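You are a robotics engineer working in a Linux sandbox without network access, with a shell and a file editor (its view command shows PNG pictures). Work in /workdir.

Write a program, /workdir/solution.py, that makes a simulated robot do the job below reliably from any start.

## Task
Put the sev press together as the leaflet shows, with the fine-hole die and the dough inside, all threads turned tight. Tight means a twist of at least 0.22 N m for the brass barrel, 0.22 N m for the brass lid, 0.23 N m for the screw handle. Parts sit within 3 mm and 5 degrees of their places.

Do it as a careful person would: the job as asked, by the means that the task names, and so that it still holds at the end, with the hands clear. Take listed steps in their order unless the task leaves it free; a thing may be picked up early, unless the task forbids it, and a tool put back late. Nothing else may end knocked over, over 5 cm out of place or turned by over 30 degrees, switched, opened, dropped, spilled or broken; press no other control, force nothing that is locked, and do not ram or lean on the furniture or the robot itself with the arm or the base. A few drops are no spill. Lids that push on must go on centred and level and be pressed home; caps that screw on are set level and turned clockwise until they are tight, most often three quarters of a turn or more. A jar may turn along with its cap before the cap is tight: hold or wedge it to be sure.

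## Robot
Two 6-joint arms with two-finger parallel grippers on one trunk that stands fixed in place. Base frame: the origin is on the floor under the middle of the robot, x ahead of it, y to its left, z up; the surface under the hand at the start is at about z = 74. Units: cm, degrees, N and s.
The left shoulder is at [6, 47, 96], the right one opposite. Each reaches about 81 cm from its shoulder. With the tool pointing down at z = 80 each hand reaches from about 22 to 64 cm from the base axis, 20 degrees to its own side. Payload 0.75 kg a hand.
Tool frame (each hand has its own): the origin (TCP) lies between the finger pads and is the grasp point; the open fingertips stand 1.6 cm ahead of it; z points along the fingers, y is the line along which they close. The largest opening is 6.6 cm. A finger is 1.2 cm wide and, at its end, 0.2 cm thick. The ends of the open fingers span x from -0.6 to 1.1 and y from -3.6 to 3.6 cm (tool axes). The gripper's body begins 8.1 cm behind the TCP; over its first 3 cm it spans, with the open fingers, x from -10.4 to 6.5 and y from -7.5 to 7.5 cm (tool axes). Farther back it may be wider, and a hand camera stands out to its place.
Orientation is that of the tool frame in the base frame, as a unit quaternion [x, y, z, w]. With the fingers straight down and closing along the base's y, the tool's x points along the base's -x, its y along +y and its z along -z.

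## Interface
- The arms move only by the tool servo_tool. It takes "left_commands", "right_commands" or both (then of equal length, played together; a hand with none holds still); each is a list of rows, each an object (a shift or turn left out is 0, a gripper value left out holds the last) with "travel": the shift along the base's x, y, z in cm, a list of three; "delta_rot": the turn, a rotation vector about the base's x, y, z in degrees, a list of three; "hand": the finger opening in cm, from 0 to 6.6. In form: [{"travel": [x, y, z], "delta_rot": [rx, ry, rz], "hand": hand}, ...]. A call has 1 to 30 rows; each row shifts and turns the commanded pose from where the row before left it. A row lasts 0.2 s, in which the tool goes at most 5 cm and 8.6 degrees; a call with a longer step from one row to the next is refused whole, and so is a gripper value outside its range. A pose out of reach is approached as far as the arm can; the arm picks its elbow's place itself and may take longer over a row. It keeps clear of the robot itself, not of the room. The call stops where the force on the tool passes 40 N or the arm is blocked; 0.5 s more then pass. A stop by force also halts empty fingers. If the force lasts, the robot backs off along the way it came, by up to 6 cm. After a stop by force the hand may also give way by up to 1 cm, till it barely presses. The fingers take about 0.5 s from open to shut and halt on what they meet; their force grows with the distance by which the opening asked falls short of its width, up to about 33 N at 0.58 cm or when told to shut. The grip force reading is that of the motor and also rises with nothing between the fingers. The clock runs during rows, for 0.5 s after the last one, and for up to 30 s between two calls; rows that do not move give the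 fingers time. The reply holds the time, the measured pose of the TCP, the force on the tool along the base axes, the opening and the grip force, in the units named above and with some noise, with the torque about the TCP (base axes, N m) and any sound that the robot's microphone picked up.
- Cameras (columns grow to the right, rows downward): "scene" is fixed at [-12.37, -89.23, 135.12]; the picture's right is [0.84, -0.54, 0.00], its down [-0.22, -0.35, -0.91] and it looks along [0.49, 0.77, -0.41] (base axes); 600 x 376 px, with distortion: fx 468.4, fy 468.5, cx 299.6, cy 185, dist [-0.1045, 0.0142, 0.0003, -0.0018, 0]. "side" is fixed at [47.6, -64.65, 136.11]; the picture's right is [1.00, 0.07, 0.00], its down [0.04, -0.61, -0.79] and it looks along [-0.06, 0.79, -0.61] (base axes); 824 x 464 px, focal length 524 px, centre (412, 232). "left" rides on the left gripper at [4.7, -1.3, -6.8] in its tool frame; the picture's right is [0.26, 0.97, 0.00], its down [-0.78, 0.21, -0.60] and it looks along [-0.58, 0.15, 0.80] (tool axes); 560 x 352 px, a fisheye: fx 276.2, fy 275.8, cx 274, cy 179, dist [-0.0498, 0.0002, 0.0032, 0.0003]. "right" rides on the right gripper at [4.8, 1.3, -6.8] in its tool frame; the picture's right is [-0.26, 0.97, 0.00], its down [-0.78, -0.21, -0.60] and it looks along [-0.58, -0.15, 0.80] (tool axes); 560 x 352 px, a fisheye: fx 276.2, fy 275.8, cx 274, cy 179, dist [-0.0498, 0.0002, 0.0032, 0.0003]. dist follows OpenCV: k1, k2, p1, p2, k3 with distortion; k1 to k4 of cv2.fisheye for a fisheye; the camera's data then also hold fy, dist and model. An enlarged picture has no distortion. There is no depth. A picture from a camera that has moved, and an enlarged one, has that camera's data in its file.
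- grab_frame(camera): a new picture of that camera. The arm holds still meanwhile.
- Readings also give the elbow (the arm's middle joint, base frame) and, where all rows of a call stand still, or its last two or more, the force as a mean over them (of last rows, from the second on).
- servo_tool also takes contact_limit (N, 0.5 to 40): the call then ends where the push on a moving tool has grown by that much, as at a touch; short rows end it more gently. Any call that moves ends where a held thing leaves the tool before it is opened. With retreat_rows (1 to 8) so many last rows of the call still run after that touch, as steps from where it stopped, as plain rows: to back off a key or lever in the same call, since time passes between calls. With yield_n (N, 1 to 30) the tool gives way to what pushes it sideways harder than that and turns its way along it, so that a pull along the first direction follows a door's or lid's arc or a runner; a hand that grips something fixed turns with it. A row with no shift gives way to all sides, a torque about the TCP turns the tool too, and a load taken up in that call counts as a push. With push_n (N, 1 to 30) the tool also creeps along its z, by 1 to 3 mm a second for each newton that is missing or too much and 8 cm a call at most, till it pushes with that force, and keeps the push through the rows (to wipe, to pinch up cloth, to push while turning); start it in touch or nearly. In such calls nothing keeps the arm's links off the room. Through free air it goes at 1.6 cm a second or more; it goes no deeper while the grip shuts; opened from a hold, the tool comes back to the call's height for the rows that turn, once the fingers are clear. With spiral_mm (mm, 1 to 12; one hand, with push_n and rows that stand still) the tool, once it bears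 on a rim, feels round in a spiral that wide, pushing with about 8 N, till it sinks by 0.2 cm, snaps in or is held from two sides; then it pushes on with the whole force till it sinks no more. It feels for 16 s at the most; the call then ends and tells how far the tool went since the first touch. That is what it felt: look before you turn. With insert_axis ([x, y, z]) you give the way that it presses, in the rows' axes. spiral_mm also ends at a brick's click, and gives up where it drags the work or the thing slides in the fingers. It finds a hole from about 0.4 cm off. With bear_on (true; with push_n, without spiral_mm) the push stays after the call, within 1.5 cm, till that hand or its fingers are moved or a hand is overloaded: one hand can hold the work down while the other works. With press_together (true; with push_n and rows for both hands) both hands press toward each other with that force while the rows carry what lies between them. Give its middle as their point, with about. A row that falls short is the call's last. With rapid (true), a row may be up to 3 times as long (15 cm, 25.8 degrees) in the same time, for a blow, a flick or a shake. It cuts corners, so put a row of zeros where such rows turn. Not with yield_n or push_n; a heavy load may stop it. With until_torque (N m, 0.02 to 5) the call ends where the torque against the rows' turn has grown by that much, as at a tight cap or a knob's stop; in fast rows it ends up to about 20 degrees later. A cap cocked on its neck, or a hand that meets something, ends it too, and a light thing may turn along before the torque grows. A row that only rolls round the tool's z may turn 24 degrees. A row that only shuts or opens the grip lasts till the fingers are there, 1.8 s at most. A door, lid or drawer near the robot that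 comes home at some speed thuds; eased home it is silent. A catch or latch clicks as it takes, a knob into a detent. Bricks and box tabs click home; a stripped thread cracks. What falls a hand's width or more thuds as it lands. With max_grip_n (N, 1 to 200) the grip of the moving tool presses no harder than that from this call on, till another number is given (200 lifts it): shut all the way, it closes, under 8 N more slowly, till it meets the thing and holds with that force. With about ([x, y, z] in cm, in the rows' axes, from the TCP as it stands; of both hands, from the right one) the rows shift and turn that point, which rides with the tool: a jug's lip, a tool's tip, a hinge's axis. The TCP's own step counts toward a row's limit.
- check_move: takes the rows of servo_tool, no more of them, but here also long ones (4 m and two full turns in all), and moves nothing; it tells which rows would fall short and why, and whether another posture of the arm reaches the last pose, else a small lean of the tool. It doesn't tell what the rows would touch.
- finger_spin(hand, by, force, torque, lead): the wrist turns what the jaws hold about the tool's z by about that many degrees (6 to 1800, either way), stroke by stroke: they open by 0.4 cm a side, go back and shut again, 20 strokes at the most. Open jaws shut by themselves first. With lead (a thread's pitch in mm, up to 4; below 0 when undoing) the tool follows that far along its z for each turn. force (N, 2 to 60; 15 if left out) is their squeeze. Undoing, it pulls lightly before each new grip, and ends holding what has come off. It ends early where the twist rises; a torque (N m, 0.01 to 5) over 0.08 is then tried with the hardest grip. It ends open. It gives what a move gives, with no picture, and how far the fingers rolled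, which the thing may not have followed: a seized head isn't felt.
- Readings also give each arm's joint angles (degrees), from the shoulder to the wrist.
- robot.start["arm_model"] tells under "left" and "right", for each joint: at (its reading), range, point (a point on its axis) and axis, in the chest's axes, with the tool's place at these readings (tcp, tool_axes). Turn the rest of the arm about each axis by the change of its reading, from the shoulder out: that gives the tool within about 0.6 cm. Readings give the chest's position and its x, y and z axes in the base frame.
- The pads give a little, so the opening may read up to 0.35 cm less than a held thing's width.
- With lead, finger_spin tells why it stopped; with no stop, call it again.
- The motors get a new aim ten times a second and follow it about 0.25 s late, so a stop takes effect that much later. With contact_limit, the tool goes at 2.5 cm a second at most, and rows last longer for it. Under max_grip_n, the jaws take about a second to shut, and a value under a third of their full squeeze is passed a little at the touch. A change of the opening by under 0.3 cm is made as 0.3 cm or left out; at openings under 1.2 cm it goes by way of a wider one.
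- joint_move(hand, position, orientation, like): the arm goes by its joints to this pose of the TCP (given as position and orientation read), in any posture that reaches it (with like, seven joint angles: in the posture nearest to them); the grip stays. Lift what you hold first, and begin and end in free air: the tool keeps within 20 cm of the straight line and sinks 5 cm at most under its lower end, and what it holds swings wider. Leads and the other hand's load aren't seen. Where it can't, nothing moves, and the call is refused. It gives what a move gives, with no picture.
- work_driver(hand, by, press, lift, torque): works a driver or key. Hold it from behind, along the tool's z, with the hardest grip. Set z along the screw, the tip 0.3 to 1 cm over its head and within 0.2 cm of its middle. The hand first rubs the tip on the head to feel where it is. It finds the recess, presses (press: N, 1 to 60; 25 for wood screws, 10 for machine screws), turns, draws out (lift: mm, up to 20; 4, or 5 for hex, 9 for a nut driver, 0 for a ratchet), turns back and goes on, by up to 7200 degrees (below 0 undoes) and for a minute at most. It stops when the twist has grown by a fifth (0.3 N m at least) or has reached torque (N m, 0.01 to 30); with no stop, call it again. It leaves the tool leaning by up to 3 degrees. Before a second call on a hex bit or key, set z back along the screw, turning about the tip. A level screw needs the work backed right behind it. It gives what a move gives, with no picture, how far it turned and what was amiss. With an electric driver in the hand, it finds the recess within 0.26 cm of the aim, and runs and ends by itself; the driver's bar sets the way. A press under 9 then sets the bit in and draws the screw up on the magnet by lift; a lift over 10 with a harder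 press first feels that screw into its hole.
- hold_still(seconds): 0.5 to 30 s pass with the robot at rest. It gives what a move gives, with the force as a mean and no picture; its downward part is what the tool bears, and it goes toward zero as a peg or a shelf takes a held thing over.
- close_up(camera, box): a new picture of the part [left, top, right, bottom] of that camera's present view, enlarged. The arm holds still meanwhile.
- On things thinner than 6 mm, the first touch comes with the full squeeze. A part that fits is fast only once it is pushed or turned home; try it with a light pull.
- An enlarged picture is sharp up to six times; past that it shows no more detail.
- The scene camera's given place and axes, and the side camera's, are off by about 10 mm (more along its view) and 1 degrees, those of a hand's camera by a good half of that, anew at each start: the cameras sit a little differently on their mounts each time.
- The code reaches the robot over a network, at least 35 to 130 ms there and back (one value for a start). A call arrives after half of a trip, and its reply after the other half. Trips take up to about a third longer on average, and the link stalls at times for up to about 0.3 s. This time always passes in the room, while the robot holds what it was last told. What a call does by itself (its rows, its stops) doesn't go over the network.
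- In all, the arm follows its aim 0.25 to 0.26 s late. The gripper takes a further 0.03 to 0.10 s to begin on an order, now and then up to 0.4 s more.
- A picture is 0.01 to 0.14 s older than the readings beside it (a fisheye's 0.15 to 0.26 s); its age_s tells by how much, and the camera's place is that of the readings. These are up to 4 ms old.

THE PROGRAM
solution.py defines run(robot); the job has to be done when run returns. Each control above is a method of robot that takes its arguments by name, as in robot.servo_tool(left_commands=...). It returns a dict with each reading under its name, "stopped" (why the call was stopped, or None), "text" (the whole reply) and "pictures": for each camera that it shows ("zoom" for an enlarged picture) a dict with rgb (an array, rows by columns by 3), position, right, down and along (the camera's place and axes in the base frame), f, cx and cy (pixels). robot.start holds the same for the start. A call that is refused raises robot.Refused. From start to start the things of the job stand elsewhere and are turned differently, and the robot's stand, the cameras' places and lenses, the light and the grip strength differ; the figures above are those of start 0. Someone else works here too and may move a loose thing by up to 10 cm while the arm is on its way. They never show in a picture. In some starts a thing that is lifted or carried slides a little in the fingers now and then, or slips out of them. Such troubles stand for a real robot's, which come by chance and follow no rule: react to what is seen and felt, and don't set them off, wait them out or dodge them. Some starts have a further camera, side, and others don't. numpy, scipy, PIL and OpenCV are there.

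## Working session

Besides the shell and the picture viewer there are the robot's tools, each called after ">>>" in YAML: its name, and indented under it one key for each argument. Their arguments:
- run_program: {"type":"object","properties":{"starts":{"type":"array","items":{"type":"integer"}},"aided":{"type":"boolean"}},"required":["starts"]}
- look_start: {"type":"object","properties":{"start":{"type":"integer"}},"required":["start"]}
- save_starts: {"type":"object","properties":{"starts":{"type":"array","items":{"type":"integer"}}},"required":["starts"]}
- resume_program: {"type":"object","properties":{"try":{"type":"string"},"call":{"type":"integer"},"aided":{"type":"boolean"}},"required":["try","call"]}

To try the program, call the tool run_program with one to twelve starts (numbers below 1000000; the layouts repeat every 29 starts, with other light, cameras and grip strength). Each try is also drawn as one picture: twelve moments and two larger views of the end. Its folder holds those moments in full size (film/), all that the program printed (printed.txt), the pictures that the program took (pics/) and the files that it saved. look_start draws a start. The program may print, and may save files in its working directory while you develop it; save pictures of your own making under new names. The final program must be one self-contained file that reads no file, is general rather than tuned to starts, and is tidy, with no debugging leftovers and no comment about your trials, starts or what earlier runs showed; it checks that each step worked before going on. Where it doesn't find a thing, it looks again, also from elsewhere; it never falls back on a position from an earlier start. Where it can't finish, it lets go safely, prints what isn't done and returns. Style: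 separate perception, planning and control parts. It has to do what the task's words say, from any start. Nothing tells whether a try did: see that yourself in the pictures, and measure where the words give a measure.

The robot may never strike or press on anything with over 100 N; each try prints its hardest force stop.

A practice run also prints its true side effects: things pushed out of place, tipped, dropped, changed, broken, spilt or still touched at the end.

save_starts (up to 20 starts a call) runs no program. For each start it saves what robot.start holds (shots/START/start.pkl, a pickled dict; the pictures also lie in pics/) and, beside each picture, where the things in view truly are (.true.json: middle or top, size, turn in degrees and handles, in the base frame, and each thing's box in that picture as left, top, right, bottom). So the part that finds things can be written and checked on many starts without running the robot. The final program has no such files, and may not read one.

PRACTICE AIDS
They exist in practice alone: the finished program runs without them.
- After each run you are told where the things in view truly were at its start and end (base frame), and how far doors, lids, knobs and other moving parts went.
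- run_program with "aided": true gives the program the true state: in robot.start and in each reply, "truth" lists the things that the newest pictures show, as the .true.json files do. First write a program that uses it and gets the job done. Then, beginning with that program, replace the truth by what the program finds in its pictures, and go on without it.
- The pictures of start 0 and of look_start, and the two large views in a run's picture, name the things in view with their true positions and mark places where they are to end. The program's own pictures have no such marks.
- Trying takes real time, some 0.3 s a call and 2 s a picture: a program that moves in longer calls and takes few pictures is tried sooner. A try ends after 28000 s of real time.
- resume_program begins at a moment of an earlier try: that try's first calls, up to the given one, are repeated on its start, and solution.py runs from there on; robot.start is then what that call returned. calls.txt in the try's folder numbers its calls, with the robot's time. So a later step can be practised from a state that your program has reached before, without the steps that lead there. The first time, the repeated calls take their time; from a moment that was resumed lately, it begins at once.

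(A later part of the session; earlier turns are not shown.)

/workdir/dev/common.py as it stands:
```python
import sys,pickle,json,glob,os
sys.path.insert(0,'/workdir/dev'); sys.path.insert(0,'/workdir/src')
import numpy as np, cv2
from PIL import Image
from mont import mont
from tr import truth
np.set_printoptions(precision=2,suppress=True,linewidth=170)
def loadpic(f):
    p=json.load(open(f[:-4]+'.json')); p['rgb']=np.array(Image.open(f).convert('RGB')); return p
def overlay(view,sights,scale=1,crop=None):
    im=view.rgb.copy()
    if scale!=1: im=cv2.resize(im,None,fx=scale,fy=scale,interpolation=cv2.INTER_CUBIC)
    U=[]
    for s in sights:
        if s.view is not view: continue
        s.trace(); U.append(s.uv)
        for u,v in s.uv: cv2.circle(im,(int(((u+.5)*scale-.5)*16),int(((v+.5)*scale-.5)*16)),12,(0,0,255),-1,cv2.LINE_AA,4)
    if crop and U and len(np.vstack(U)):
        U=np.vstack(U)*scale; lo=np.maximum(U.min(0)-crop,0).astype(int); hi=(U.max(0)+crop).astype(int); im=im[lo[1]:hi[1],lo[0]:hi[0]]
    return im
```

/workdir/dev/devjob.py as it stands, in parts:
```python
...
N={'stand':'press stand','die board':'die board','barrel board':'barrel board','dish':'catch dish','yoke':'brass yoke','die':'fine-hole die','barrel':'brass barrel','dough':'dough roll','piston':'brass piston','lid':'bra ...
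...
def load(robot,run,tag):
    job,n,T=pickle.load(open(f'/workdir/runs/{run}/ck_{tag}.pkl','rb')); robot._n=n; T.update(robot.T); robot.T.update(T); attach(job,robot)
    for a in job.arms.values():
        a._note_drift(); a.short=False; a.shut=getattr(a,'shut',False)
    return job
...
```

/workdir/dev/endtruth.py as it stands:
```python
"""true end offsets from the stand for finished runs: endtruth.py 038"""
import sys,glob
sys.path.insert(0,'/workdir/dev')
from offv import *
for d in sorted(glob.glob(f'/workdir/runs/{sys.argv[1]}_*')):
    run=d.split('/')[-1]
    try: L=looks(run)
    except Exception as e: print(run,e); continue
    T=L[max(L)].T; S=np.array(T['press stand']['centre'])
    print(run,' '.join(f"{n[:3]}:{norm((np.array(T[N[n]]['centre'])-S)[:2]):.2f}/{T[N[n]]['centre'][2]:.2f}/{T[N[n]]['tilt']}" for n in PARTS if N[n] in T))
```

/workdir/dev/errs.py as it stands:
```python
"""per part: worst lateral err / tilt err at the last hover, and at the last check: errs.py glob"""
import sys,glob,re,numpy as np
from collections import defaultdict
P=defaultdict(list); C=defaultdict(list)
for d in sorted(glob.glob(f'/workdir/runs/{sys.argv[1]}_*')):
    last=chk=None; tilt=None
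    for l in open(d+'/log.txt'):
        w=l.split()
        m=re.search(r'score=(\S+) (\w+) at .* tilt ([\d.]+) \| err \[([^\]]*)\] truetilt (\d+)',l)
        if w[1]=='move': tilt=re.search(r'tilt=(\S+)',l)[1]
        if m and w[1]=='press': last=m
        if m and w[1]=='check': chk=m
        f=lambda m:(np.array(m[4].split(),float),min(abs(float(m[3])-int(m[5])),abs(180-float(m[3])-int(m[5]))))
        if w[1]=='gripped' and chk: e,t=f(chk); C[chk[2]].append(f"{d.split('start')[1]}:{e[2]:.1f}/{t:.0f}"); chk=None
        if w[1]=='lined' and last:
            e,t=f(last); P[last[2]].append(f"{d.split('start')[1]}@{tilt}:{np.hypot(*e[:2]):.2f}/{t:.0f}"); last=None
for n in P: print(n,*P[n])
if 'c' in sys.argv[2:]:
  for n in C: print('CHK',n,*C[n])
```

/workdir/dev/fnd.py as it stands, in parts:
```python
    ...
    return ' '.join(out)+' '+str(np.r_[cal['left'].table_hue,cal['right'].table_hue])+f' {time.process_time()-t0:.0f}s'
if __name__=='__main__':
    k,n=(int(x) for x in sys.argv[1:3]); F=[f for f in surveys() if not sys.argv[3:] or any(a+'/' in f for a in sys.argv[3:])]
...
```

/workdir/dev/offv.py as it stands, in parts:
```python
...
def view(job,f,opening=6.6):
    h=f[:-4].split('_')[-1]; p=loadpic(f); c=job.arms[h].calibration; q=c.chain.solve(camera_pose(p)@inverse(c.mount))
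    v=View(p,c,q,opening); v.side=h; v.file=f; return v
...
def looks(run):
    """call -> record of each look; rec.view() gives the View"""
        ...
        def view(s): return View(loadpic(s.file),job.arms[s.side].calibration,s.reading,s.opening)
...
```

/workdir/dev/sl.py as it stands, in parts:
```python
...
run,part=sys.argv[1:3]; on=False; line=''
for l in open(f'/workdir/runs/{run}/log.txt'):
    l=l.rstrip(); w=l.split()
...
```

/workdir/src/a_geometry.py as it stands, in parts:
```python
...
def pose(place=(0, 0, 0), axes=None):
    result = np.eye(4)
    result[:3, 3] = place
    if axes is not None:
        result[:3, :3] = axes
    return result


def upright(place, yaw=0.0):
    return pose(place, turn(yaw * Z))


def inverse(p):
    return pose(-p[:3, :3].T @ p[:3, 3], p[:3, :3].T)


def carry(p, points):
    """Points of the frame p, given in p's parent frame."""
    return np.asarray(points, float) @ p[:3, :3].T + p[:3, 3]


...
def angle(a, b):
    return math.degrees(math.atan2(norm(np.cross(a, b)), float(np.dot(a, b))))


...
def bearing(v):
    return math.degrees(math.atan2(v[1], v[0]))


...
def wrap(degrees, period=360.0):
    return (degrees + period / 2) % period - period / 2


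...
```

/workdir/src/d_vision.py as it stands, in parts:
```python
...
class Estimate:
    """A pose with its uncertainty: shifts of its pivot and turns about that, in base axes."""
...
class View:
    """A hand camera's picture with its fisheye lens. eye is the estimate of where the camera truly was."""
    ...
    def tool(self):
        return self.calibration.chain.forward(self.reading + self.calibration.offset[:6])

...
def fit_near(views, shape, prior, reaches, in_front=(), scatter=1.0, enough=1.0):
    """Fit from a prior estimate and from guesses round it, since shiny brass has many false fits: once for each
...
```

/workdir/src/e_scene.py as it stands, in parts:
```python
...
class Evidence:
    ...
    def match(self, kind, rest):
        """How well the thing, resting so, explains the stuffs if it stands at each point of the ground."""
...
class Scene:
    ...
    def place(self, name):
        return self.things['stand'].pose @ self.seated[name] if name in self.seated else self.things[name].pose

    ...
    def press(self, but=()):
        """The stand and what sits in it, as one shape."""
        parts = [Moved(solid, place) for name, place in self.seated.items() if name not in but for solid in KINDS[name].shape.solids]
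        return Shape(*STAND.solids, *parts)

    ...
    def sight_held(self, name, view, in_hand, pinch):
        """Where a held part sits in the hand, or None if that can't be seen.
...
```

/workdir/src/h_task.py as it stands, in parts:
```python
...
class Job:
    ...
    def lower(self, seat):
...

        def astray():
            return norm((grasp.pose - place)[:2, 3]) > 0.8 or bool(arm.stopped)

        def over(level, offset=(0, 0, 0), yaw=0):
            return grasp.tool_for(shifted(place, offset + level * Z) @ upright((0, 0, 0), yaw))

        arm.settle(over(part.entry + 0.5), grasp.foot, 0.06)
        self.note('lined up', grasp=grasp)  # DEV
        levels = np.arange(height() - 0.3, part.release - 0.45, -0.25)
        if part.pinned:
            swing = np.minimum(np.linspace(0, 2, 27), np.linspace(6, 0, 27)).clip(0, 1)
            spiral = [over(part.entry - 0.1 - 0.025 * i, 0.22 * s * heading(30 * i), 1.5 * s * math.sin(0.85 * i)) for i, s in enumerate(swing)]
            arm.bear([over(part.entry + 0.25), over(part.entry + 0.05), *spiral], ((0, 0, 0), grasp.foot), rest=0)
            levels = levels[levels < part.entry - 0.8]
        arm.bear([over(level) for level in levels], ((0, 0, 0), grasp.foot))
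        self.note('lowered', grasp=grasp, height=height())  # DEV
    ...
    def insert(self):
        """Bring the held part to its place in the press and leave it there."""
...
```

>>> run_program:
  starts: [104,80,81,82,86,79,78,66]
  aided: true

```text
start 104: the program ran to its end; ended at 1098 s after 613 calls; force stops 0; side effects: none; picture: runs/042_start104/film.png
truly, at the start (base frame, cm): press stand middle [35.2, 5.3, 77.2], turned -87.0 degrees; catch dish middle [37.4, 37.3, 76.3], turned -85.0 degrees; brass yoke middle [51.5, 44.2, 76.2], turned -104.0 degrees; fine-hole die middle [43.7, 23.8, 75.7], turned -50.0 degrees; dough roll middle [50.5, -2.2, 76.8], turned -137.0 degrees; brass piston middle [37.0, -12.0, 76.7], turned -90.0 degrees; brass barrel middle [49.7, -14.5, 77.7], turned -58.0 degrees; brass lid middle [36.3, -21.5, 77.0], turned -90.0 degrees; screw handle middle [27.1, 7.4, 75.5], turned -74.0 degrees; die board middle [38.2, 33.8, 74.5], turned -85.0 degrees; star die middle [26.8, 28.8, 75.7], turned -85.0 degrees; barrel board middle [37.5, -17.0, 76.1], turned -90.0 degrees; leaflet middle [68.1, 6.3, 87.3], turned -86.0 degrees
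truly, at the end (base frame, cm): press stand middle [35.2, 5.3, 77.2], turned -87.0 degrees; catch dish middle [35.2, 5.3, 76.5], turned 92.0 degrees; brass yoke middle [35.2, 5.4, 79.6], turned 92.0 degrees; fine-hole die middle [35.2, 5.4, 81.0], turned -71.0 degrees; dough roll middle [35.1, 5.2, 83.3], turned -124.0 degrees; brass piston middle [35.1, 5.3, 87.8], turned -12.0 degrees; brass barrel middle [35.2, 5.4, 83.9], turned -119.0 degrees; brass lid middle [35.2, 5.4, 89.2], turned 123.0 degrees; screw handle middle [35.2, 5.4, 93.6], turned -55.0 degrees; napkin middle [35.7, -52.9, 75.5], its own corners [[38.2, -50.4, 74.0], [42.6, -56.4, 75.9], [37.0, -66.0, 74.1], [24.5, -43.9, 74.1]], 38% lying open; die board middle [38.2, 33.8, 74.5], turned -85.0 degrees; star die middle [26.8, 28.8, 75.7], turned -85.0 degrees; barrel board middle [37.5, -17.0, 76.1], turned -90.0 degrees
465 Trying again: the press is not where it was.
613 The press is put together.

start 80: the program ran to its end; ended at 1011 s after 560 calls; force stops 0; side effects: none; picture: runs/042_start80/film.png
truly, at the start (base frame, cm): press stand middle [37.9, 10.7, 77.2], turned -84.0 degrees; catch dish middle [38.0, 37.5, 76.3], turned -90.0 degrees; brass yoke middle [49.5, 34.0, 76.2], turned -90.0 degrees; fine-hole die middle [24.0, 47.6, 74.7], turned 55.0 degrees; dough roll middle [49.6, 7.3, 76.8], turned -9.0 degrees; brass piston middle [37.0, -12.0, 76.7], turned -90.0 degrees; brass barrel middle [49.7, -28.6, 77.0], turned 113.0 degrees; brass lid middle [36.3, -21.5, 77.0], turned -90.0 degrees; screw handle middle [28.4, 2.7, 75.2], turned -104.0 degrees; barrel board middle [37.5, -17.0, 76.1], turned -90.0 degrees; star die middle [26.7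, 30.0, 75.7], turned -90.0 degrees; die board middle [38.5, 34.0, 74.5], turned -90.0 degrees; leaflet middle [68.1, 11.9, 87.3], turned -86.0 degrees
truly, at the end (base frame, cm): press stand middle [37.9, 10.7, 77.2], turned -84.0 degrees; catch dish middle [38.0, 10.6, 76.5], turned 148.0 degrees; brass yoke middle [37.9, 10.7, 79.6], turned 96.0 degrees; fine-hole die middle [37.9, 10.8, 81.0], turned -165.0 degrees; dough roll middle [37.9, 10.7, 83.3], turned 8.0 degrees; brass piston middle [37.9, 10.7, 87.8], turned 26.0 degrees; brass barrel middle [37.9, 10.7, 83.9], turned -131.0 degrees; brass lid middle [37.9, 10.7, 89.2], turned -163.0 degrees; screw handle middle [37.9, 10.7, 93.6], turned -21.0 degrees; napkin middle [35.6, -52.9, 75.5], its own corners [[38.2, -50.4, 74.0], [42.6, -56.4, 75.9], [37.0, -66.0, 74.1], [24.5, -43.9, 74.1]], 38% lying open; star die middle [26.7, 30.0, 75.7], turned -90.0 degrees; die board middle [38.5, 34.0, 74.5], turned -90.0 degrees; barrel board middle [37.5, -17.0, 76.1], turned -90.0 degrees
560 The press is put together.

start 81: the program ran to its end; ended at 1678 s after 951 calls; force stops 0; side effects: none; picture: runs/042_start81/film.png
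truly, at the start (base frame, cm): press stand middle [42.7, 0.7, 77.2], turned -98.0 degrees; catch dish middle [43.0, 32.5, 76.3], turned -90.0 degrees; brass yoke middle [54.5, 29.0, 76.2], turned -90.0 degrees; fine-hole die middle [42.3, 19.9, 75.7], turned 80.0 degrees; dough roll middle [55.0, -5.0, 76.8], turned -43.0 degrees; brass piston middle [42.6, -17.1, 76.7], turned -93.0 degrees; brass barrel middle [48.5, -44.0, 77.0], turned 54.0 degrees; brass lid middle [41.3, -26.6, 77.0], turned -93.0 degrees; screw handle middle [40.1, -34.8, 75.2], turned 38.0 degrees; star die middle [31.7, 25.0, 75.7], turned -90.0 degrees; die board middle [43.5, 29.0, 74.5], turned -90.0 degrees; barrel board middle [42.8, -22.1, 76.1], turned -93.0 degrees; leaflet middle [73.8, 5.7, 87.3], turned -83.0 degrees
truly, at the end (base frame, cm): press stand middle [42.7, 0.7, 77.2], turned -98.0 degrees; catch dish middle [42.7, 0.8, 76.5], turned -6.0 degrees; brass yoke middle [42.7, 0.7, 79.6], turned -98.0 degrees; fine-hole die middle [42.7, 0.7, 81.0], turned -86.0 degrees; dough roll middle [42.7, 0.5, 83.3], turned -80.0 degrees; brass piston middle [42.8, 0.7, 87.8], turned -18.0 degrees; brass barrel middle [42.7, 0.7, 83.9], turned -50.0 degrees; brass lid middle [42.7, 0.7, 89.2], turned 109.0 degrees; screw handle middle [42.7, 0.7, 93.6], turned 94.0 degrees; napkin middle [40.6, -57.9, 75.5], its own corners [[43.1, -55.5, 74.1], [47.6, -61.4, 75.8], [42.0, -71.0, 74.1], [29.5, -48.9, 74.1]], 38% lying open; star die middle [31.7, 25.0, 75.7], turned -90.0 degrees; die board middle [43.5, 29.0, 74.5], turned -90.0 degrees; barrel board middle [42.8, -22.1, 76.1], turned -93.0 degrees
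457 Trying again: the lid left the fingers.
951 The press is put together.

start 82: the program ran to its end; ended at 1238 s after 727 calls; force stops 0; side effects: none; picture: runs/042_start82/film.png
truly, at the start (base frame, cm): press stand middle [36.4, -5.0, 77.2], turned -71.0 degrees; catch dish middle [38.8, 22.6, 76.3], turned -90.0 degrees; brass yoke middle [50.3, 19.1, 76.2], turned -90.0 degrees; fine-hole die middle [23.2, 27.0, 75.4], turned -13.0 degrees; dough roll middle [45.7, -43.9, 76.8], turned 26.0 degrees; brass piston middle [36.6, -27.4, 76.7], turned -89.0 degrees; brass barrel middle [45.1, -32.9, 78.0], turned -139.0 degrees; brass lid middle [36.1, -36.9, 77.0], turned -89.0 degrees; screw handle middle [25.9, -27.9, 76.2], turned 120.0 degrees; star die middle [27.5, 15.0, 75.7], turned -90.0 degrees; barrel board middle [37.2, -32.4, 76.1], turned -89.0 degrees; die board middle [39.3, 19.1, 74.5], turned -90.0 degrees; napkin middle [35.6, -67.9, 75.5], its own corners [[38.2, -65.4, 74.0], [42.6, -71.4, 75.9], [37.0, -81.0, 74.1], [24.5, -58.9, 74.1]], 38% lying open; leaflet middle [68.8, -10.4, 87.3], turned -90.0 degrees
truly, at the end (base frame, cm): press stand middle [36.4, -5.0, 77.2], turned -72.0 degrees; catch dish middle [36.5, -5.0, 76.5], turned 48.0 degrees; brass yoke middle [36.4, -5.0, 79.6], turned -72.0 degrees; fine-hole die middle [36.4, -5.0, 81.0], turned 86.0 degrees; dough roll middle [36.2, -5.1, 83.3], turned -47.0 degrees; brass piston middle [36.4, -5.1, 87.8], turned 150.0 degrees; brass barrel middle [36.4, -5.0, 83.9], turned -54.0 degrees; brass lid middle [36.4, -5.0, 89.2], turned 72.0 degrees; screw handle middle [36.4, -5.0, 93.6], turned -168.0 degrees; barrel board middle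 [37.2, -32.4, 76.1], turned -89.0 degrees; napkin middle [35.6, -67.9, 75.5], its own corners [[38.2, -65.4, 74.0], [42.6, -71.4, 75.9], [37.0, -81.0, 74.1], [24.5, -58.9, 74.1]], 38% lying open; die board middle [39.3, 19.1, 74.5], turned -90.0 degrees; star die middle [27.5, 15.0, 75.7], turned -90.0 degrees
54 Trying again: the dish left the fingers.
566 Trying again: the handle would not go in.
727 The press is put together.

start 86: the program ran to its end; ended at 1198 s after 664 calls; force stops 0; side effects: none; picture: runs/042_start86/film.png
truly, at the start (base frame, cm): press stand middle [40.0, -2.6, 77.2], turned -102.0 degrees; catch dish middle [41.1, 26.1, 76.3], turned -82.0 degrees; brass yoke middle [53.0, 24.3, 76.2], turned -82.0 degrees; fine-hole die middle [37.6, 15.5, 75.7], turned -171.0 degrees; dough roll middle [53.4, -25.5, 77.8], turned -177.0 degrees; brass piston middle [42.0, -22.4, 76.7], turned -94.0 degrees; brass barrel middle [36.6, -40.6, 77.5], turned -139.0 degrees; brass lid middle [40.6, -31.8, 77.0], turned -94.0 degrees; screw handle middle [25.1, -27.3, 75.1], turned 103.0 degrees; star die middle [31.0, 17.0, 75.7], turned -82.0 degrees; barrel board middle [42.1, -27.4, 76.1], turned -94.0 degrees; die board middle [42.1, 22.7, 74.5], turned -82.0 degrees; napkin middle [40.6, -62.9, 75.5], its own corners [[43.2, -60.4, 74.0], [47.6, -66.4, 75.9], [42.0, -76.0, 74.1], [29.5, -53.9, 74.1]], 38% lying open; leaflet middle [73.5, -2.1, 87.3], turned -81.0 degrees
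truly, at the end (base frame, cm): press stand middle [40.0, -2.6, 77.2], turned -102.0 degrees; catch dish middle [39.9, -2.5, 76.5], turned 20.0 degrees; brass yoke middle [40.0, -2.6, 79.6], turned -102.0 degrees; fine-hole die middle [40.0, -2.6, 81.0], turned 20.0 degrees; dough roll middle [40.1, -2.4, 83.3], turned -91.0 degrees; brass piston middle [39.9, -2.7, 87.8], turned -86.0 degrees; brass barrel middle [40.0, -2.6, 83.9], turned -40.0 degrees; brass lid middle [40.0, -2.6, 89.2], turned 81.0 degrees; screw handle middle [40.0, -2.6, 93.6], turned 74.0 degrees; napkin middle [40.6, -62.9, 75.5], its own corners [[43.2, -60.4, 74.0], [47.6, -66.4, 75.9], [42.0, -76.0, 74.1], [29.5, -53.9, 74.1]], 38% lying open; barrel board middle [42.1, -27.4, 76.1], turned -94.0 degrees; die board middle [42.1, 22.7, 74.5], turned -82.0 degrees; star die middle [31.0, 17.0, 75.7], turned -82.0 degrees
664 The press is put together.

start 79: the program ran to its end; ended at 1718 s after 934 calls; force stops 0; side effects: none; picture: runs/042_start79/film.png
truly, at the start (base frame, cm): press stand middle [51.7, -3.0, 77.2], turned -102.0 degrees; catch dish middle [46.7, 25.6, 76.3], turned -83.0 degrees; brass yoke middle [58.5, 23.5, 76.2], turned -83.0 degrees; fine-hole die middle [39.6, 39.4, 74.7], turned -90.0 degrees; dough roll middle [54.0, -41.0, 76.8], turned 127.0 degrees; brass piston middle [47.0, -22.0, 76.7], turned -90.0 degrees; brass barrel middle [58.1, -21.3, 78.0], turned 15.0 degrees; brass lid middle [46.3, -31.5, 77.0], turned -90.0 degrees; screw handle middle [34.8, 3.3, 75.2], turned -6.0 degrees; star die middle [36.4, 16.8, 75.7], turned -83.0 degrees; barrel board middle [47.5, -27.0, 76.1], turned -90.0 degrees; die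 board middle [47.6, 22.2, 74.5], turned -83.0 degrees
truly, at the end (base frame, cm): press stand middle [51.7, -3.0, 77.2], turned -102.0 degrees; catch dish middle [51.8, -3.0, 76.5], turned -33.0 degrees; brass yoke middle [51.7, -3.0, 79.6], turned -102.0 degrees; fine-hole die middle [51.7, -3.0, 81.0], turned 55.0 degrees; dough roll middle [51.8, -2.9, 83.3], turned 71.0 degrees; brass piston middle [51.7, -2.9, 87.8], turned -30.0 degrees; brass barrel middle [51.7, -3.0, 83.9], turned -99.0 degrees; brass lid middle [51.7, -3.0, 89.2], turned 72.0 degrees; screw handle middle [51.7, -3.0, 93.6], turned 155.0 degrees; napkin middle [45.7, -62.9, 75.5], its own corners [[48.2, -60.4, 74.0], [52.6, -66.4, 75.9], [47.0, -76.0, 74.1], [34.5, -53.9, 74.1]], 38% lying open; barrel board middle [47.5, -27.0, 76.1], turned -90.0 degrees; star die middle [36.4, 16.8, 75.7], turned -83.0 degrees; die board middle [47.6, 22.2, 74.5], turned -83.0 degrees
357 Trying again: the barrel is not seen to be down.
934 The press is put together.

start 78: the program ran to its end; ended at 1110 s after 610 calls; force stops 0; side effects: none; picture: runs/042_start78/film.png
truly, at the start (base frame, cm): press stand middle [39.8, 14.1, 77.2], turned -99.0 degrees; catch dish middle [36.0, 42.5, 76.3], turned -89.0 degrees; brass yoke middle [50.3, 46.2, 76.2], turned 99.0 degrees; fine-hole die middle [24.6, 26.3, 75.3], turned 42.0 degrees; dough roll middle [49.6, -5.6, 77.8], turned 70.0 degrees; brass piston middle [37.0, -7.0, 76.7], turned -90.0 degrees; brass barrel middle [55.9, -16.0, 77.0], turned -114.0 degrees; brass lid middle [36.3, -16.5, 77.0], turned -90.0 degrees; screw handle middle [30.4, -3.3, 75.6], turned -145.0 degrees; die board middle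 [36.6, 39.0, 74.5], turned -89.0 degrees; barrel board middle [37.5, -12.0, 76.1], turned -90.0 degrees; star die middle [24.9, 34.7, 75.7], turned -89.0 degrees; leaflet middle [65.5, 13.0, 87.3], turned -90.0 degrees
truly, at the end (base frame, cm): press stand middle [39.8, 14.1, 77.2], turned -100.0 degrees; catch dish middle [39.8, 14.2, 76.5], turned 126.0 degrees; brass yoke middle [39.8, 14.1, 79.6], turned 80.0 degrees; dough roll middle [39.7, 13.9, 83.3], turned 55.0 degrees; brass piston middle [39.8, 14.2, 87.8], turned -123.0 degrees; brass barrel middle [39.8, 14.1, 83.9], turned -156.0 degrees; brass lid middle [39.8, 14.1, 89.2], turned 163.0 degrees; screw handle middle [39.8, 14.1, 93.6], turned 169.0 degrees; napkin middle [35.6, -47.9, 75.5], its own corners [[38.2, -45.4, 74.0], [42.6, -51.4, 75.9], [37.0, -61.0, 74.1], [24.5, -38.9, 74.1]], 38% lying open; die board middle [36.6, 39.0, 74.5], turned -89.0 degrees; star die middle [24.9, 34.7, 75.7], turned -89.0 degrees
610 The press is put together.

start 66: the program ran to its end; ended at 1174 s after 650 calls; force stops 0; side effects: none; picture: runs/042_start66/film.png
truly, at the start (base frame, cm): press stand middle [47.3, 12.3, 77.2], turned -121.0 degrees; catch dish middle [42.1, 42.8, 76.3], turned -85.0 degrees; brass yoke middle [54.5, 37.1, 76.2], turned 91.0 degrees; fine-hole die middle [40.2, 28.5, 75.7], turned 15.0 degrees; dough roll middle [28.3, 13.3, 76.8], turned -154.0 degrees; brass piston middle [41.7, -7.4, 76.7], turned -91.0 degrees; brass barrel middle [63.3, -14.0, 77.0], turned 7.0 degrees; brass lid middle [40.8, -16.9, 77.0], turned -91.0 degrees; screw handle middle [29.1, -19.7, 75.5], turned -119.0 degrees; barrel board middle [42.1,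 -12.4, 76.1], turned -91.0 degrees; star die middle [31.5, 34.4, 75.7], turned -85.0 degrees; die board middle [42.9, 39.4, 74.5], turned -85.0 degrees; leaflet middle [72.5, 16.8, 87.3], turned -86.0 degrees
truly, at the end (base frame, cm): press stand middle [47.3, 12.3, 77.2], turned -121.0 degrees; catch dish middle [47.3, 12.2, 76.5], turned 66.0 degrees; brass yoke middle [47.3, 12.3, 79.6], turned -121.0 degrees; fine-hole die middle [47.2, 12.3, 81.0], turned -163.0 degrees; dough roll middle [47.4, 12.2, 83.3], turned 87.0 degrees; brass piston middle [47.3, 12.3, 87.8], turned -89.0 degrees; brass barrel middle [47.3, 12.3, 83.9], turned 32.0 degrees; brass lid middle [47.3, 12.3, 89.2], turned 176.0 degrees; screw handle middle [47.3, 12.3, 93.6], turned 112.0 degrees; napkin middle [40.6, -47.9, 75.5], its own corners [[43.2, -45.4, 74.0], [47.6, -51.4, 75.9], [42.0, -61.0, 74.1], [29.5, -38.9, 74.1]], 38% lying open; star die middle [31.5, 34.4, 75.7], turned -85.0 degrees; die board middle [42.9, 39.4, 74.5], turned -85.0 degrees
449 Trying again: the handle left the fingers.
650 The press is put together.
```

```bash
cd /workdir && python dev/errs.py 042; python dev/endtruth.py 042 | cut -c1-200; awk '$1>=440 && $1<=466' runs/042_start104/log.txt | cut -c1-140 | tail -9; echo; python dev/sl.py 042_start82 handle | head -4 | cut -c1-900; python dev/sl.py 042_start79 barrel | cut -c1-330 | head -16
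```

```text
dish 104@0:0.09/1 66@0:0.10/1 78@0:0.06/1 79@0:0.07/1 80@0:0.14/0 81@0:0.02/0 82@0:0.04/1 86@0:0.04/1
yoke 104@0:0.13/0 66@0:0.08/1 78@0:0.08/1 79@36:0.05/2 80@0:0.09/2 80@0:0.03/2 81@12:0.11/2 82@-15:0.04/1 86@12:0.19/2
die 104@0:0.20/1 66@0:0.05/0 78@12:0.16/3 79@36:0.19/1 80@12:0.04/5 81@12:0.08/3 82@36:0.04/2 86@12:0.09/4
barrel 104@60:0.08/1 66@48:0.12/1 78@48:0.09/1 79@48:0.07/0 80@48:0.11/2 81@60:0.14/1 82@75:0.08/0 86@48:0.06/0
dough 104@24:0.18/4 66@0:0.09/1 78@36:0.24/6 79@24:0.14/3 80@24:0.01/1 81@24:0.19/4 82@0:0.01/0 86@0:0.07/1
piston 104@12:0.28/1 66@24:0.12/1 78@24:0.13/0 79@24:0.09/1 80@36:0.13/1 81@12:0.33/1 82@0:0.07/2 86@0:0.12/1
lid 104@12:0.07/0 66@48:0.06/0 78@36:0.21/0 79@24:0.09/1 80@36:0.10/0 81@-15:0.18/2 82@0:0.03/0 86@12:0.01/0
handle 104@54:0.11/0 66@54:0.17/1 78@54:0.10/0 78@54:0.04/0 79@54:0.15/0 80@78:0.04/1 81@54:0.03/1 82@-54:0.29/2 82@-54:0.38/4 82@-54:0.48/4 82@-54:0.58/5 82@54:0.07/1 86@66:0.09/1
042_start104 dis:0.00/76.50/0 yok:0.10/79.60/0 die:0.10/81.00/0 bar:0.10/83.90/0 dou:0.14/83.30/0 pis:0.10/87.80/0 lid:0.10/89.20/0 han:0.10/93.60/0
042_start66 dis:0.10/76.50/0 yok:0.00/79.60/0 die:0.10/81.00/0 bar:0.00/83.90/0 dou:0.14/83.30/0 pis:0.00/87.80/0 lid:0.00/89.20/0 han:0.00/93.60/0
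042_start78 dis:0.10/76.50/0 yok:0.00/79.60/0 die:0.10/81.00/0 bar:0.00/83.90/0 dou:0.22/83.30/0 pis:0.10/87.80/0 lid:0.00/89.20/0 han:0.00/93.60/0
042_start79 dis:0.10/76.50/0 yok:0.00/79.60/0 die:0.00/81.00/0 bar:0.00/83.90/0 dou:0.14/83.30/0 pis:0.10/87.80/0 lid:0.00/89.20/0 han:0.00/93.60/0
042_start80 dis:0.14/76.50/0 yok:0.00/79.60/0 die:0.10/81.00/0 bar:0.00/83.90/0 dou:0.00/83.30/0 pis:0.00/87.80/0 lid:0.00/89.20/0 han:0.00/93.60/0
042_start81 dis:0.10/76.50/0 yok:0.00/79.60/0 die:0.00/81.00/0 bar:0.00/83.90/0 dou:0.20/83.30/0 pis:0.10/87.80/0 lid:0.00/89.20/0 han:0.00/93.60/0
042_start82 dis:0.10/76.50/0 yok:0.00/79.60/0 die:0.00/81.00/0 bar:0.00/83.90/0 dou:0.22/83.30/0 pis:0.10/87.80/0 lid:0.00/89.20/0 han:0.00/93.60/0
042_start86 dis:0.14/76.50/0 yok:0.00/79.60/0 die:0.00/81.00/0 bar:0.00/83.90/0 dou:0.22/83.30/0 pis:0.14/87.80/0 lid:0.00/89.20/0 han:0.00/93.60/0
451 check score=0.61 handle at [11.16 12.89  1.21] tilt 90.6 | err [ 0.06 -0.01  0.01] truetilt 90 yawerr -0.1
453 check score=0.61 handle at [11.12 12.84  1.35] tilt 90.8 | err [ 0.02 -0.06  0.15] truetilt 90 yawerr 0.9
455 at grip miss=[-0.06  0.   -0.02]
456 gripped opening=0.90 width=0.90
458 held score=0.66 handle at [11.01 12.91  3.82] tilt 89.9 | err [0.01 0.01 0.12] truetilt 89 yawerr 0.6 inhand [0.05 0.09 0.03] [0.52 0.33
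463 held score=0.75 handle at [ 0.03 -0.03 22.76] tilt 2.9 | err [-0.07 -0.23  0.06] truetilt 3 yawerr 0.7 inhand [0.04 0.11 0.03] [ 2.69 -2
463 press score=-0.63 handle at [ 0.03  0.06 22.78] tilt 2.9 | err [-0.07 -0.14  0.08] truetilt 3 yawerr 0.6
465 peek score=-0.55 shift=[-1.77 -1.77  0.5 ] worth=24.09 handle at [-1.78 -1.64 23.28] tilt 2.4 | err [-0.08 -0.14  0.08] truetilt 3 yawer
465 PRINT Trying again: the press is not where it was.


CK handle call 484 t 822.9
484 move side=right tilt=-54 hop=False cost=4.52 487c0.53 e[-0.18 -0.04 -0.06] t90/90 489c0.55 e[-0.16 0.01 -0.12] t89/90 g0.86 493h0.57 497h0.56 p0.67 e[-0.01 -0.13 0.12] t1/1 500h0.58 p0.64 e[-0.16 0.1 0.1] t4/0 502h0.62 p0.62 e[-0.25 0.14 0.16] t1/3 low0.90 wig0.87 517h0.62 p0.61 e[-0.26 0.2 0.16] t0/5 520h0.62 p0.64 e[-0.28 0.34 0.25] t0/5 523h0.63 p0.62 e[-0.3 0.24 0.16] t0/5 low0.93 wig0.90 533h0.70 p0.61 e[-0.34 0.3 0.11] t2/7 536h0.63 p0.67 e[-0.33 0.38 0.11] t0/5 539h0.62 p0.67 e[-0.32 0.36 0.16] t0/4 low0.90 wig0.89 552h0.54 p0.60 e[-0.35 0.47 0.18] t1/6 555h0.66 p0.66 e[-0.47 0.52 0.23] t1/6 558h0.62 p0.62 e[-0.36 0.45 0.19] t0/5 low0.95 wig0.94
566 PRINT Trying again: the handle would not go in. 569h0.53 572h0.44 put-0.15

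CK barrel call 163 t 267.1
163 move side=right tilt=105 hop=True cost=6.93 169c0.60 e[-0.2 -0.23 -0.08] t94/94 173c0.62 e[-0.21 -0.18 -0.01] t94/94 g5.54 177h0.51 180h0.54 put0.16
185 move side=right tilt=48 hop=False cost=2.40 188c0.50 e[-0.23 0.18 -0.13] t93/93 194c0.52 e[-0.24 0.14 -0.13] t93/93 g5.54 200h0.56 204h0.62 p0.49 e[0.02 0. 0.37] t0/0 206h0.57 p0.56 e[-0.06 0.02 0.41] t0/1 208h0.57 p0.56 e[-0.07 0.01 0.36] t0/0 low0.34 wig0.32 wig0.26
218 insp (0.49, 0.5) off[0. 0. 0.] lean0.00 e[0. -0. -0.] t0/0
218 S r-36 120+-0.00: (0.44 dz-0.) g5.51 98* 20
232 S r-36 120+0.00: (0.43 dz0.05) g5.54 53 65
244 S r-36 120+-0.00: (0.42 dz0.) g5.54 99 20
256 S r-36 120+-0.00: (0.40 dz0.05) g5.51 93* 25
268 S r-36 110+0.00: (0.45 dz0.) g5.51 53 55
283 S r-24 110+-0.00: (0.43 dz0.06) g5.54 108 !reach
294 S r-36 120+0.00: (0.44 dz0.01) g5.54 98 21
306 S r-36 120+0.00: (0.39 dz0.06) g5.51 97* 21
318 S r-36 120+-0.00: (0.39 dz0.01) g5.51 53 65
332 S r-36 120+0.00: (0.39 dz0.06) g5.54 30* 25* 1*
351 tight turns=3.06 stops=3
```

```bash
cd /workdir && awk '$1>=351 && $1<=420' runs/042_start79/log.txt | cut -c1-150 | head -20; awk '$1>=351 && $1<=360' runs/042_start79/calls.txt | cut -c1-100;  grep -n "TEXT" runs/042_start79/log.txt | grep -v torque | cut -c1-200 | head
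```

```text
351 tight turns=3.06 stops=3
353 inspect score=(0.39, 0.52) off=[-0.01  0.   -0.39] lean=0.06 barrel at [0.   0.01 9.95] tilt 0.1 | err [0.   0.11 0.05] truetilt 0
355 inspect score=(0.44, 0.54) off=[-0.01 -0.01 -0.33] lean=0.09 barrel at [0.01 0.   9.95] tilt 0.1 | err [0.01 0.1  0.05] truetilt 0
357 inspect score=(0.46, 0.53) off=[-0.02  0.03 -0.29] lean=0.15 barrel at [-0.02  0.01  9.95] tilt 0.1 | err [-0.02  0.11  0.05] truetilt 0
357 PRINT Trying again: the barrel is not seen to be down.
366 stroke side=right tilt=-36 arc=110 lead=-0.00 turns=3.00
368 screwed score=0.42 barrel at [-0.04 -0.04  9.95] tilt 0.4 | err [-0.04  0.06  0.05] truetilt 0
371 gripped opening=5.51 width=5.48
373 twist arc=99.47 went=3.89 stop=True M=[-0.09 -0.16 -0.28] F=[-5.4 -2.  -2.5] z=12.70
375 twist arc=54.00 went=1.16 stop=True M=[ 0.01 -0.14 -0.13] F=[-5.7 -4.4 -2.5] z=12.70
377 twist arc=54.00 went=1.29 stop=True M=[ 0.04 -0.14 -0.21] F=[-6.  -4.3 -2.4] z=12.70
380 tight turns=3.02 stops=3
382 inspect score=(0.42, 0.49) off=[ 0.04  0.02 -0.37] lean=0.08 barrel at [-0.01  0.01  9.95] tilt 0.1 | err [-0.01  0.11  0.05] truetilt 0
384 inspect score=(0.43, 0.49) off=[-0.02  0.02 -0.31] lean=0.05 barrel at [0.   0.   9.95] tilt 0.0 | err [0.   0.1  0.05] truetilt 0
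386 inspect score=(0.44, 0.5) off=[0. 0. 0.] lean=0.00 barrel at [-0.01  0.    9.95] tilt 0.1 | err [-0.01  0.1   0.05] truetilt 0
386 move side=right tilt=24 hop=False cost=1.29
390 check score=0.92 dough at [  2.22 -38.35   2.78] tilt 0.0 | err [-0.08 -0.35 -0.02] truetilt 0
393 check score=0.83 dough at [  2.23 -38.35   2.77] tilt 0.0 | err [-0.07 -0.35 -0.03] truetilt 0
396 at grip miss=[0.05 0.   0.03]
397 gripped opening=3.82 width=4.20
351 646.8 s servo_tool
352 648.8 s servo_tool
353 648.8 s grab_frame
354 651.3 s servo_tool
355 651.4 s grab_frame
356 657.4 s servo_tool
357 657.5 s grab_frame
358 659.1 s servo_tool
359 659.9 s servo_tool
360 661.6 s servo_tool
111:   TEXT 292 ['right hand out of reach, approached as far as the arm can: row 1 (row 1: joint 2 at its end (1 is at the shoulder); short by 1.4 cm and 2.0 degrees)']
220:   TEXT 557 ['right hand out of reach, approached as far as the arm can: row 1 (row 1: the arm is stretched; short by 1.7 cm and 1.0 degrees)']
```

```bash
cd /workdir && cat > dev/hov.py <<'E'
"""dataset of last hovers: hov.py make | eval"""
from offv import *
import re
def make(runs):
    D=[]
    for run in runs:
        L=looks(run); last=None; calls=sorted(L)
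        for l in open(f'/workdir/runs/{run}/log.txt'):
            m=re.match(r'(\d+) press score=(0\S+) (\w+) at',l)
            if m: last=int(m[1])
            if ' lined up' in l and last:
                r=L[last]; last=None; nxt=L[calls[calls.index(r.call)+1]]
                if not r.grasp or any(d[0]==run and d[2]==r.grasp[0] for d in D): continue
                n=r.grasp[0]; v=r.view(); pl=r.scene.sight_held(n,v,r.grasp[1],r.grasp[2].pinch)
                if pl is None: continue
                t=r.T[N[n]]; true=np.array(t['centre'])-[*r.T['press stand']['centre'][:2],74]
                D.append((run,r.call,n,r.file,r.job.arms[r.side].calibration,r.reading,r.opening,r.scene,v.tool@pl,true,t['tilt']))
    return D
def load_all(): return [d for f in sorted(glob.glob('/workdir/hov_*.pkl')) for d in pickle.load(open(f,'rb'))]
if __name__=='__main__':
    k=int(sys.argv[1]); runs=sorted(os.path.basename(x) for x in glob.glob('/workdir/runs/0[34]*') if glob.glob(x+'/ck_dish*') and int(os.path.basename(x)[:3])>=39)
    pickle.dump(make(runs[k::2]),open(f'/workdir/hov_{k}.pkl','wb'))
E
cd dev && (timeout 560 python hov.py 0 & timeout 560 python hov.py 1; wait); ls -la ../hov_*; cat > t3.py <<'E'
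from hov import *
k=int(sys.argv[1]); D=load_all()[k::2]
opts=[(0.08,0.15,1),(0.08,0.15,6),(0.2,0.15,6),(0.35,0.15,6),(0.2,0.7,6),(0.35,1.5,6)]
R=[]
for run,call,n,file,cal,reading,opening,sc,held,true,tilt in D:
    v=View(loadpic(file),cal,reading,opening); place=sc.place('stand'); press=sc.press(); guess=upright((*place[:2,3],TABLE),bearing(place[:3,0])); row=[]
    for sz,st,k2 in opts:
        s,score=fit_near([v],press,Estimate(guess,[0.3,0.3,sz,st,st,1.5],8*Z),((6,12)*3)[:k2],[(KINDS[n].shape,Estimate(held))])
        mid=carry(inverse(s.pose)@held,np.ptp(KINDS[n].shape.corners[:,2])/2*Z)
        e=upright((0,0,0),bearing(s.pose[:3,0]))[:3,:3]@mid-true
        row.append([np.hypot(*e[:2]),e[2],score,angle(held[:3,2],s.pose[:3,2])-tilt])
    R.append((run,n,row))
pickle.dump((opts,R),open(f'/tmp/r{k}.pkl','wb'))
E
```

```text
-rw-r--r-- 1 agent agent 908983 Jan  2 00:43 ../hov_0.pkl
-rw-r--r-- 1 agent agent 858670 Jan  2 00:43 ../hov_1.pkl
```

```bash
cd /workdir/dev && (timeout 560 python t3.py 0 & timeout 560 python t3.py 1; wait); cat > t2.py <<'E'
import pickle,numpy as np
R=[]
for k in (0,1): opts,r=pickle.load(open(f'/tmp/r{k}.pkl','rb')); R+=r
A=np.array([r[2] for r in R]); print(len(A))
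for i,o in enumerate(opts):
    a=A[:,i]; print(o,'xy',np.percentile(a[:,0],[50,90,98]).round(2),'z',a[:,1].mean().round(2),np.percentile(abs(a[:,1]),[50,90,98]).round(2),'score',a[:,2].mean().round(3),'tilt',np.percentile(abs(a[:,3]),[50,90]).round(1))
for r,a in zip(R,A):
    if abs(a[0,1])>0.3: print(r[0],r[1],a[:,1].round(2),a[:,0].round(2),a[:,2].round(2))
E
python t2.py
```

```text
163
(0.08, 0.15, 1) xy [0.11 0.22 0.37] z 0.03 [0.09 0.28 0.52] score 0.617 tilt [0.8 2.9]
(0.08, 0.15, 6) xy [0.11 0.22 0.39] z 0.03 [0.09 0.28 0.52] score 0.621 tilt [0.8 2.9]
(0.2, 0.15, 6) xy [0.11 0.22 0.34] z 0.01 [0.09 0.27 0.53] score 0.627 tilt [0.8 2.9]
(0.35, 0.15, 6) xy [0.11 0.22 0.37] z 0.0 [0.1  0.3  0.58] score 0.631 tilt [0.8 2.9]
(0.2, 0.7, 6) xy [0.13 0.24 0.4 ] z 0.01 [0.08 0.27 0.54] score 0.643 tilt [0.7 3. ]
(0.35, 1.5, 6) xy [0.13 0.27 0.42] z 0.01 [0.09 0.3  0.52] score 0.652 tilt [0.8 3.1]
039_start27 dough [-0.47 -0.49 -0.56 -0.6  -0.54 -0.57] [0.84 0.8  0.82 0.81 0.8  0.81] [0.5  0.54 0.53 0.55 0.58 0.58]
042_start104 piston [0.53 0.53 0.53 0.53 0.53 0.53] [0.29 0.29 0.29 0.29 0.29 0.29] [0.55 0.55 0.55 0.55 0.55 0.56]
042_start78 piston [0.34 0.34 0.32 0.31 0.31 0.3 ] [0.17 0.17 0.17 0.17 0.2  0.2 ] [0.63 0.64 0.64 0.64 0.65 0.65]
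042_start80 piston [0.44 0.44 0.38 0.36 0.36 0.35] [0.13 0.13 0.12 0.12 0.15 0.21] [0.69 0.7  0.72 0.73 0.73 0.73]
039_start26 piston [0.45 0.45 0.48 0.49 0.46 0.5 ] [0.23 0.22 0.22 0.22 0.18 0.08] [0.63 0.64 0.65 0.65 0.66 0.67]
042_start66 piston [0.78 0.78 0.74 0.73 0.74 0.7 ] [0.12 0.12 0.11 0.11 0.11 0.27] [0.64 0.65 0.65 0.65 0.65 0.64]
042_start79 barrel [0.36 0.36 0.34 0.34 0.34 0.33] [0.07 0.07 0.07 0.07 0.06 0.07] [0.56 0.56 0.57 0.56 0.57 0.57]
042_start81 piston [0.63 0.63 0.48 0.41 0.54 0.5 ] [0.35 0.35 0.35 0.35 0.41 0.42] [0.57 0.57 0.6  0.61 0.61 0.61]
039_start13 barrel [-0.48 -0.48 -0.52 -0.52 -0.5  -0.52] [0.22 0.22 0.22 0.22 0.21 0.21] [0.62 0.62 0.63 0.63 0.63 0.63]
039_start21 barrel [-0.3  -0.3  -0.3  -0.67 -0.3  -0.3 ] [0.84 1.   0.84 1.16 0.84 0.84] [0.   0.05 0.   0.29 0.   0.  ]
039_start21 piston [0.48 0.48 0.46 0.46 0.45 0.45] [0.3  0.3  0.3  0.3  0.31 0.3 ] [0.57 0.57 0.57 0.58 0.57 0.58]
040_start10 piston [0.4  0.4  0.35 0.34 0.33 0.32] [0.13 0.12 0.13 0.13 0.03 0.03] [0.63 0.64 0.66 0.66 0.7  0.7 ]
040_start5 piston [0.7  0.7  0.66 0.64 0.69 0.71] [0.29 0.29 0.29 0.29 0.3  0.3 ] [0.61 0.62 0.62 0.62 0.65 0.66]
039_start20 die [-0.47 -0.47 -0.47 -0.47 -0.47 -0.47] [0.05 0.05 0.06 0.06 0.05 0.05] [0.72 0.72 0.72 0.72 0.72 0.72]
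042_start86 piston [0.3  0.3  0.25 0.27 0.26 0.25] [0.1  0.1  0.09 0.1  0.08 0.08] [0.52 0.53 0.53 0.53 0.55 0.55]
```

```bash
cd /workdir; for p in barrel lid handle; do echo -n "$p: "; for r in runs/04[02]_* runs/039_*; do python - "$r" $p <<'E'
import sys,re
on=False;o=[]
for l in open(sys.argv[1]+'/log.txt'):
    w=l.split()
    if w[0]=='CK': on=w[1]==sys.argv[2]
    elif on and w[1]=='tight': o.append(w[2][6:]+('' if w[3]=='stops=3' else '!'+w[3][6:]))
print('/'.join(o),end=' ')
E
done; echo; done
```

```text
barrel: 3.03  3.01 3.02 2.98 2.99 2.99 3.00 3.00 3.06/3.02 3.01 3.05 3.01 3.01 3.04 2.99 3.01 3.03 3.05 3.02 3.00 2.99 
lid: 3.30  3.36 3.02 3.43 3.02 3.02 3.13 3.03 3.01 2.99 3.15 2.99 3.05 3.10 3.02 2.97 3.34 2.95 3.76!0 3.03 3.04 
handle: 4.06   4.02 4.04 4.08 4.04 4.06 4.00 4.04 3.99 4.02 4.06 4.02 4.05 4.03 4.03 4.07 4.03 4.02 4.03 4.02 
```

```bash
cd /workdir && cat > dev/tw.py <<'E'
"""true turn of each thread from release to the end: tw.py glob"""
from offv import *
import re
for d in sorted(glob.glob(f'/workdir/runs/{sys.argv[1]}_*')):
    if not glob.glob(d+'/ck_*'): continue
    run=os.path.basename(d); L=looks(run); calls=sorted(L); first={}; part=None; tight={}
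    for l in open(d+'/log.txt'):
        w=l.split()
        if w[0]=='CK': part=w[1]
        elif w[1]=='stroke' and part not in first: first[part]=max(c for c in calls if c<=int(w[0]))
        elif w[1]=='tight': tight[part]=min([c for c in calls if c>int(w[0])] or [calls[-1]])
    out=[]
    for n,below in (('barrel','yoke'),('lid','barrel'),('handle','lid')):
        if n in first and n in tight:
            y=lambda c:L[c].T[N[n]]['yaw']-L[c].T[N[below]]['yaw']
            out.append(f"{n[:3]} {wrap(y(first[n])-y(tight[n])):4.0f} {wrap(y(first[n])-y(calls[-1])):4.0f}")
    print(run.ljust(13),*out,sep=' | ')
E
cd dev; timeout 500 python tw.py '039'; timeout 200 python tw.py '04[02]'; python - <<'E'
import pickle
with open('/workdir/runs/042_start80/looks.pkl','rb') as F:
    import sys; sys.path.insert(0,'/workdir/dev'); import devjob
    for _ in range(900):
        try: r=pickle.load(F)
        except EOFError: break
print(r['T']['brass lid'])
E
```

```text
039_start13   | bar    0   -1 | lid   13   13 | han   15   15
039_start15   | bar   -3    0 | lid    9   16 | han    1    1
039_start16   | bar    1    1 | lid   -8    1 | han    0    0
039_start20   | bar    1    0 | lid   29   41 | han   15   15
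039_start21   | bar    0    0 | lid   -9    1 | han   -1   -1
039_start26   | bar    0    1 | lid   13   13 | han   -3   -3
039_start27   | bar    2    1 | lid    4   14 | han   -1   -1
039_start3    | bar   -1    0 | lid    9   14 | han    0    0
040_start10   | bar    0    0 | lid   11   16 | han   14   14
040_start21  
040_start26   | bar   -7    0 | lid    0    0
040_start4    | bar   -1    0 | lid   -5    0 | han    0    0
040_start5    | bar   -4    0 | lid   -6    1 | han    0    0
040_start6    | bar   -4   -1 | lid    7   16 | han   14   14
042_start104  | bar   -3    0 | lid    6   15 | han    0    0
042_start66   | bar    0    1 | lid    7   15 | han   14   14
042_start78   | bar   -1   -1 | lid    5   11 | han   -7   -7
042_start79   | bar    1    2 | lid    2   13 | han    1    1
042_start80   | bar   -2   -1 | lid   -7   -5 | han   -6   -6
042_start81   | bar    1    1 | lid    9   14 | han   -1   -1
042_start82   | bar    0   -1 | lid   -6    0 | han   15   15
042_start86   | bar    0    0 | lid   -4    0 | han    0    0
{'name': 'brass lid', 'centre': [37.9, 10.7, 89.2], 'size': [6.4, 6.4, 4.0], 'yaw': -163.0, 'tilt': 0, 'foot_top_z': [87.2, 91.2]}
```

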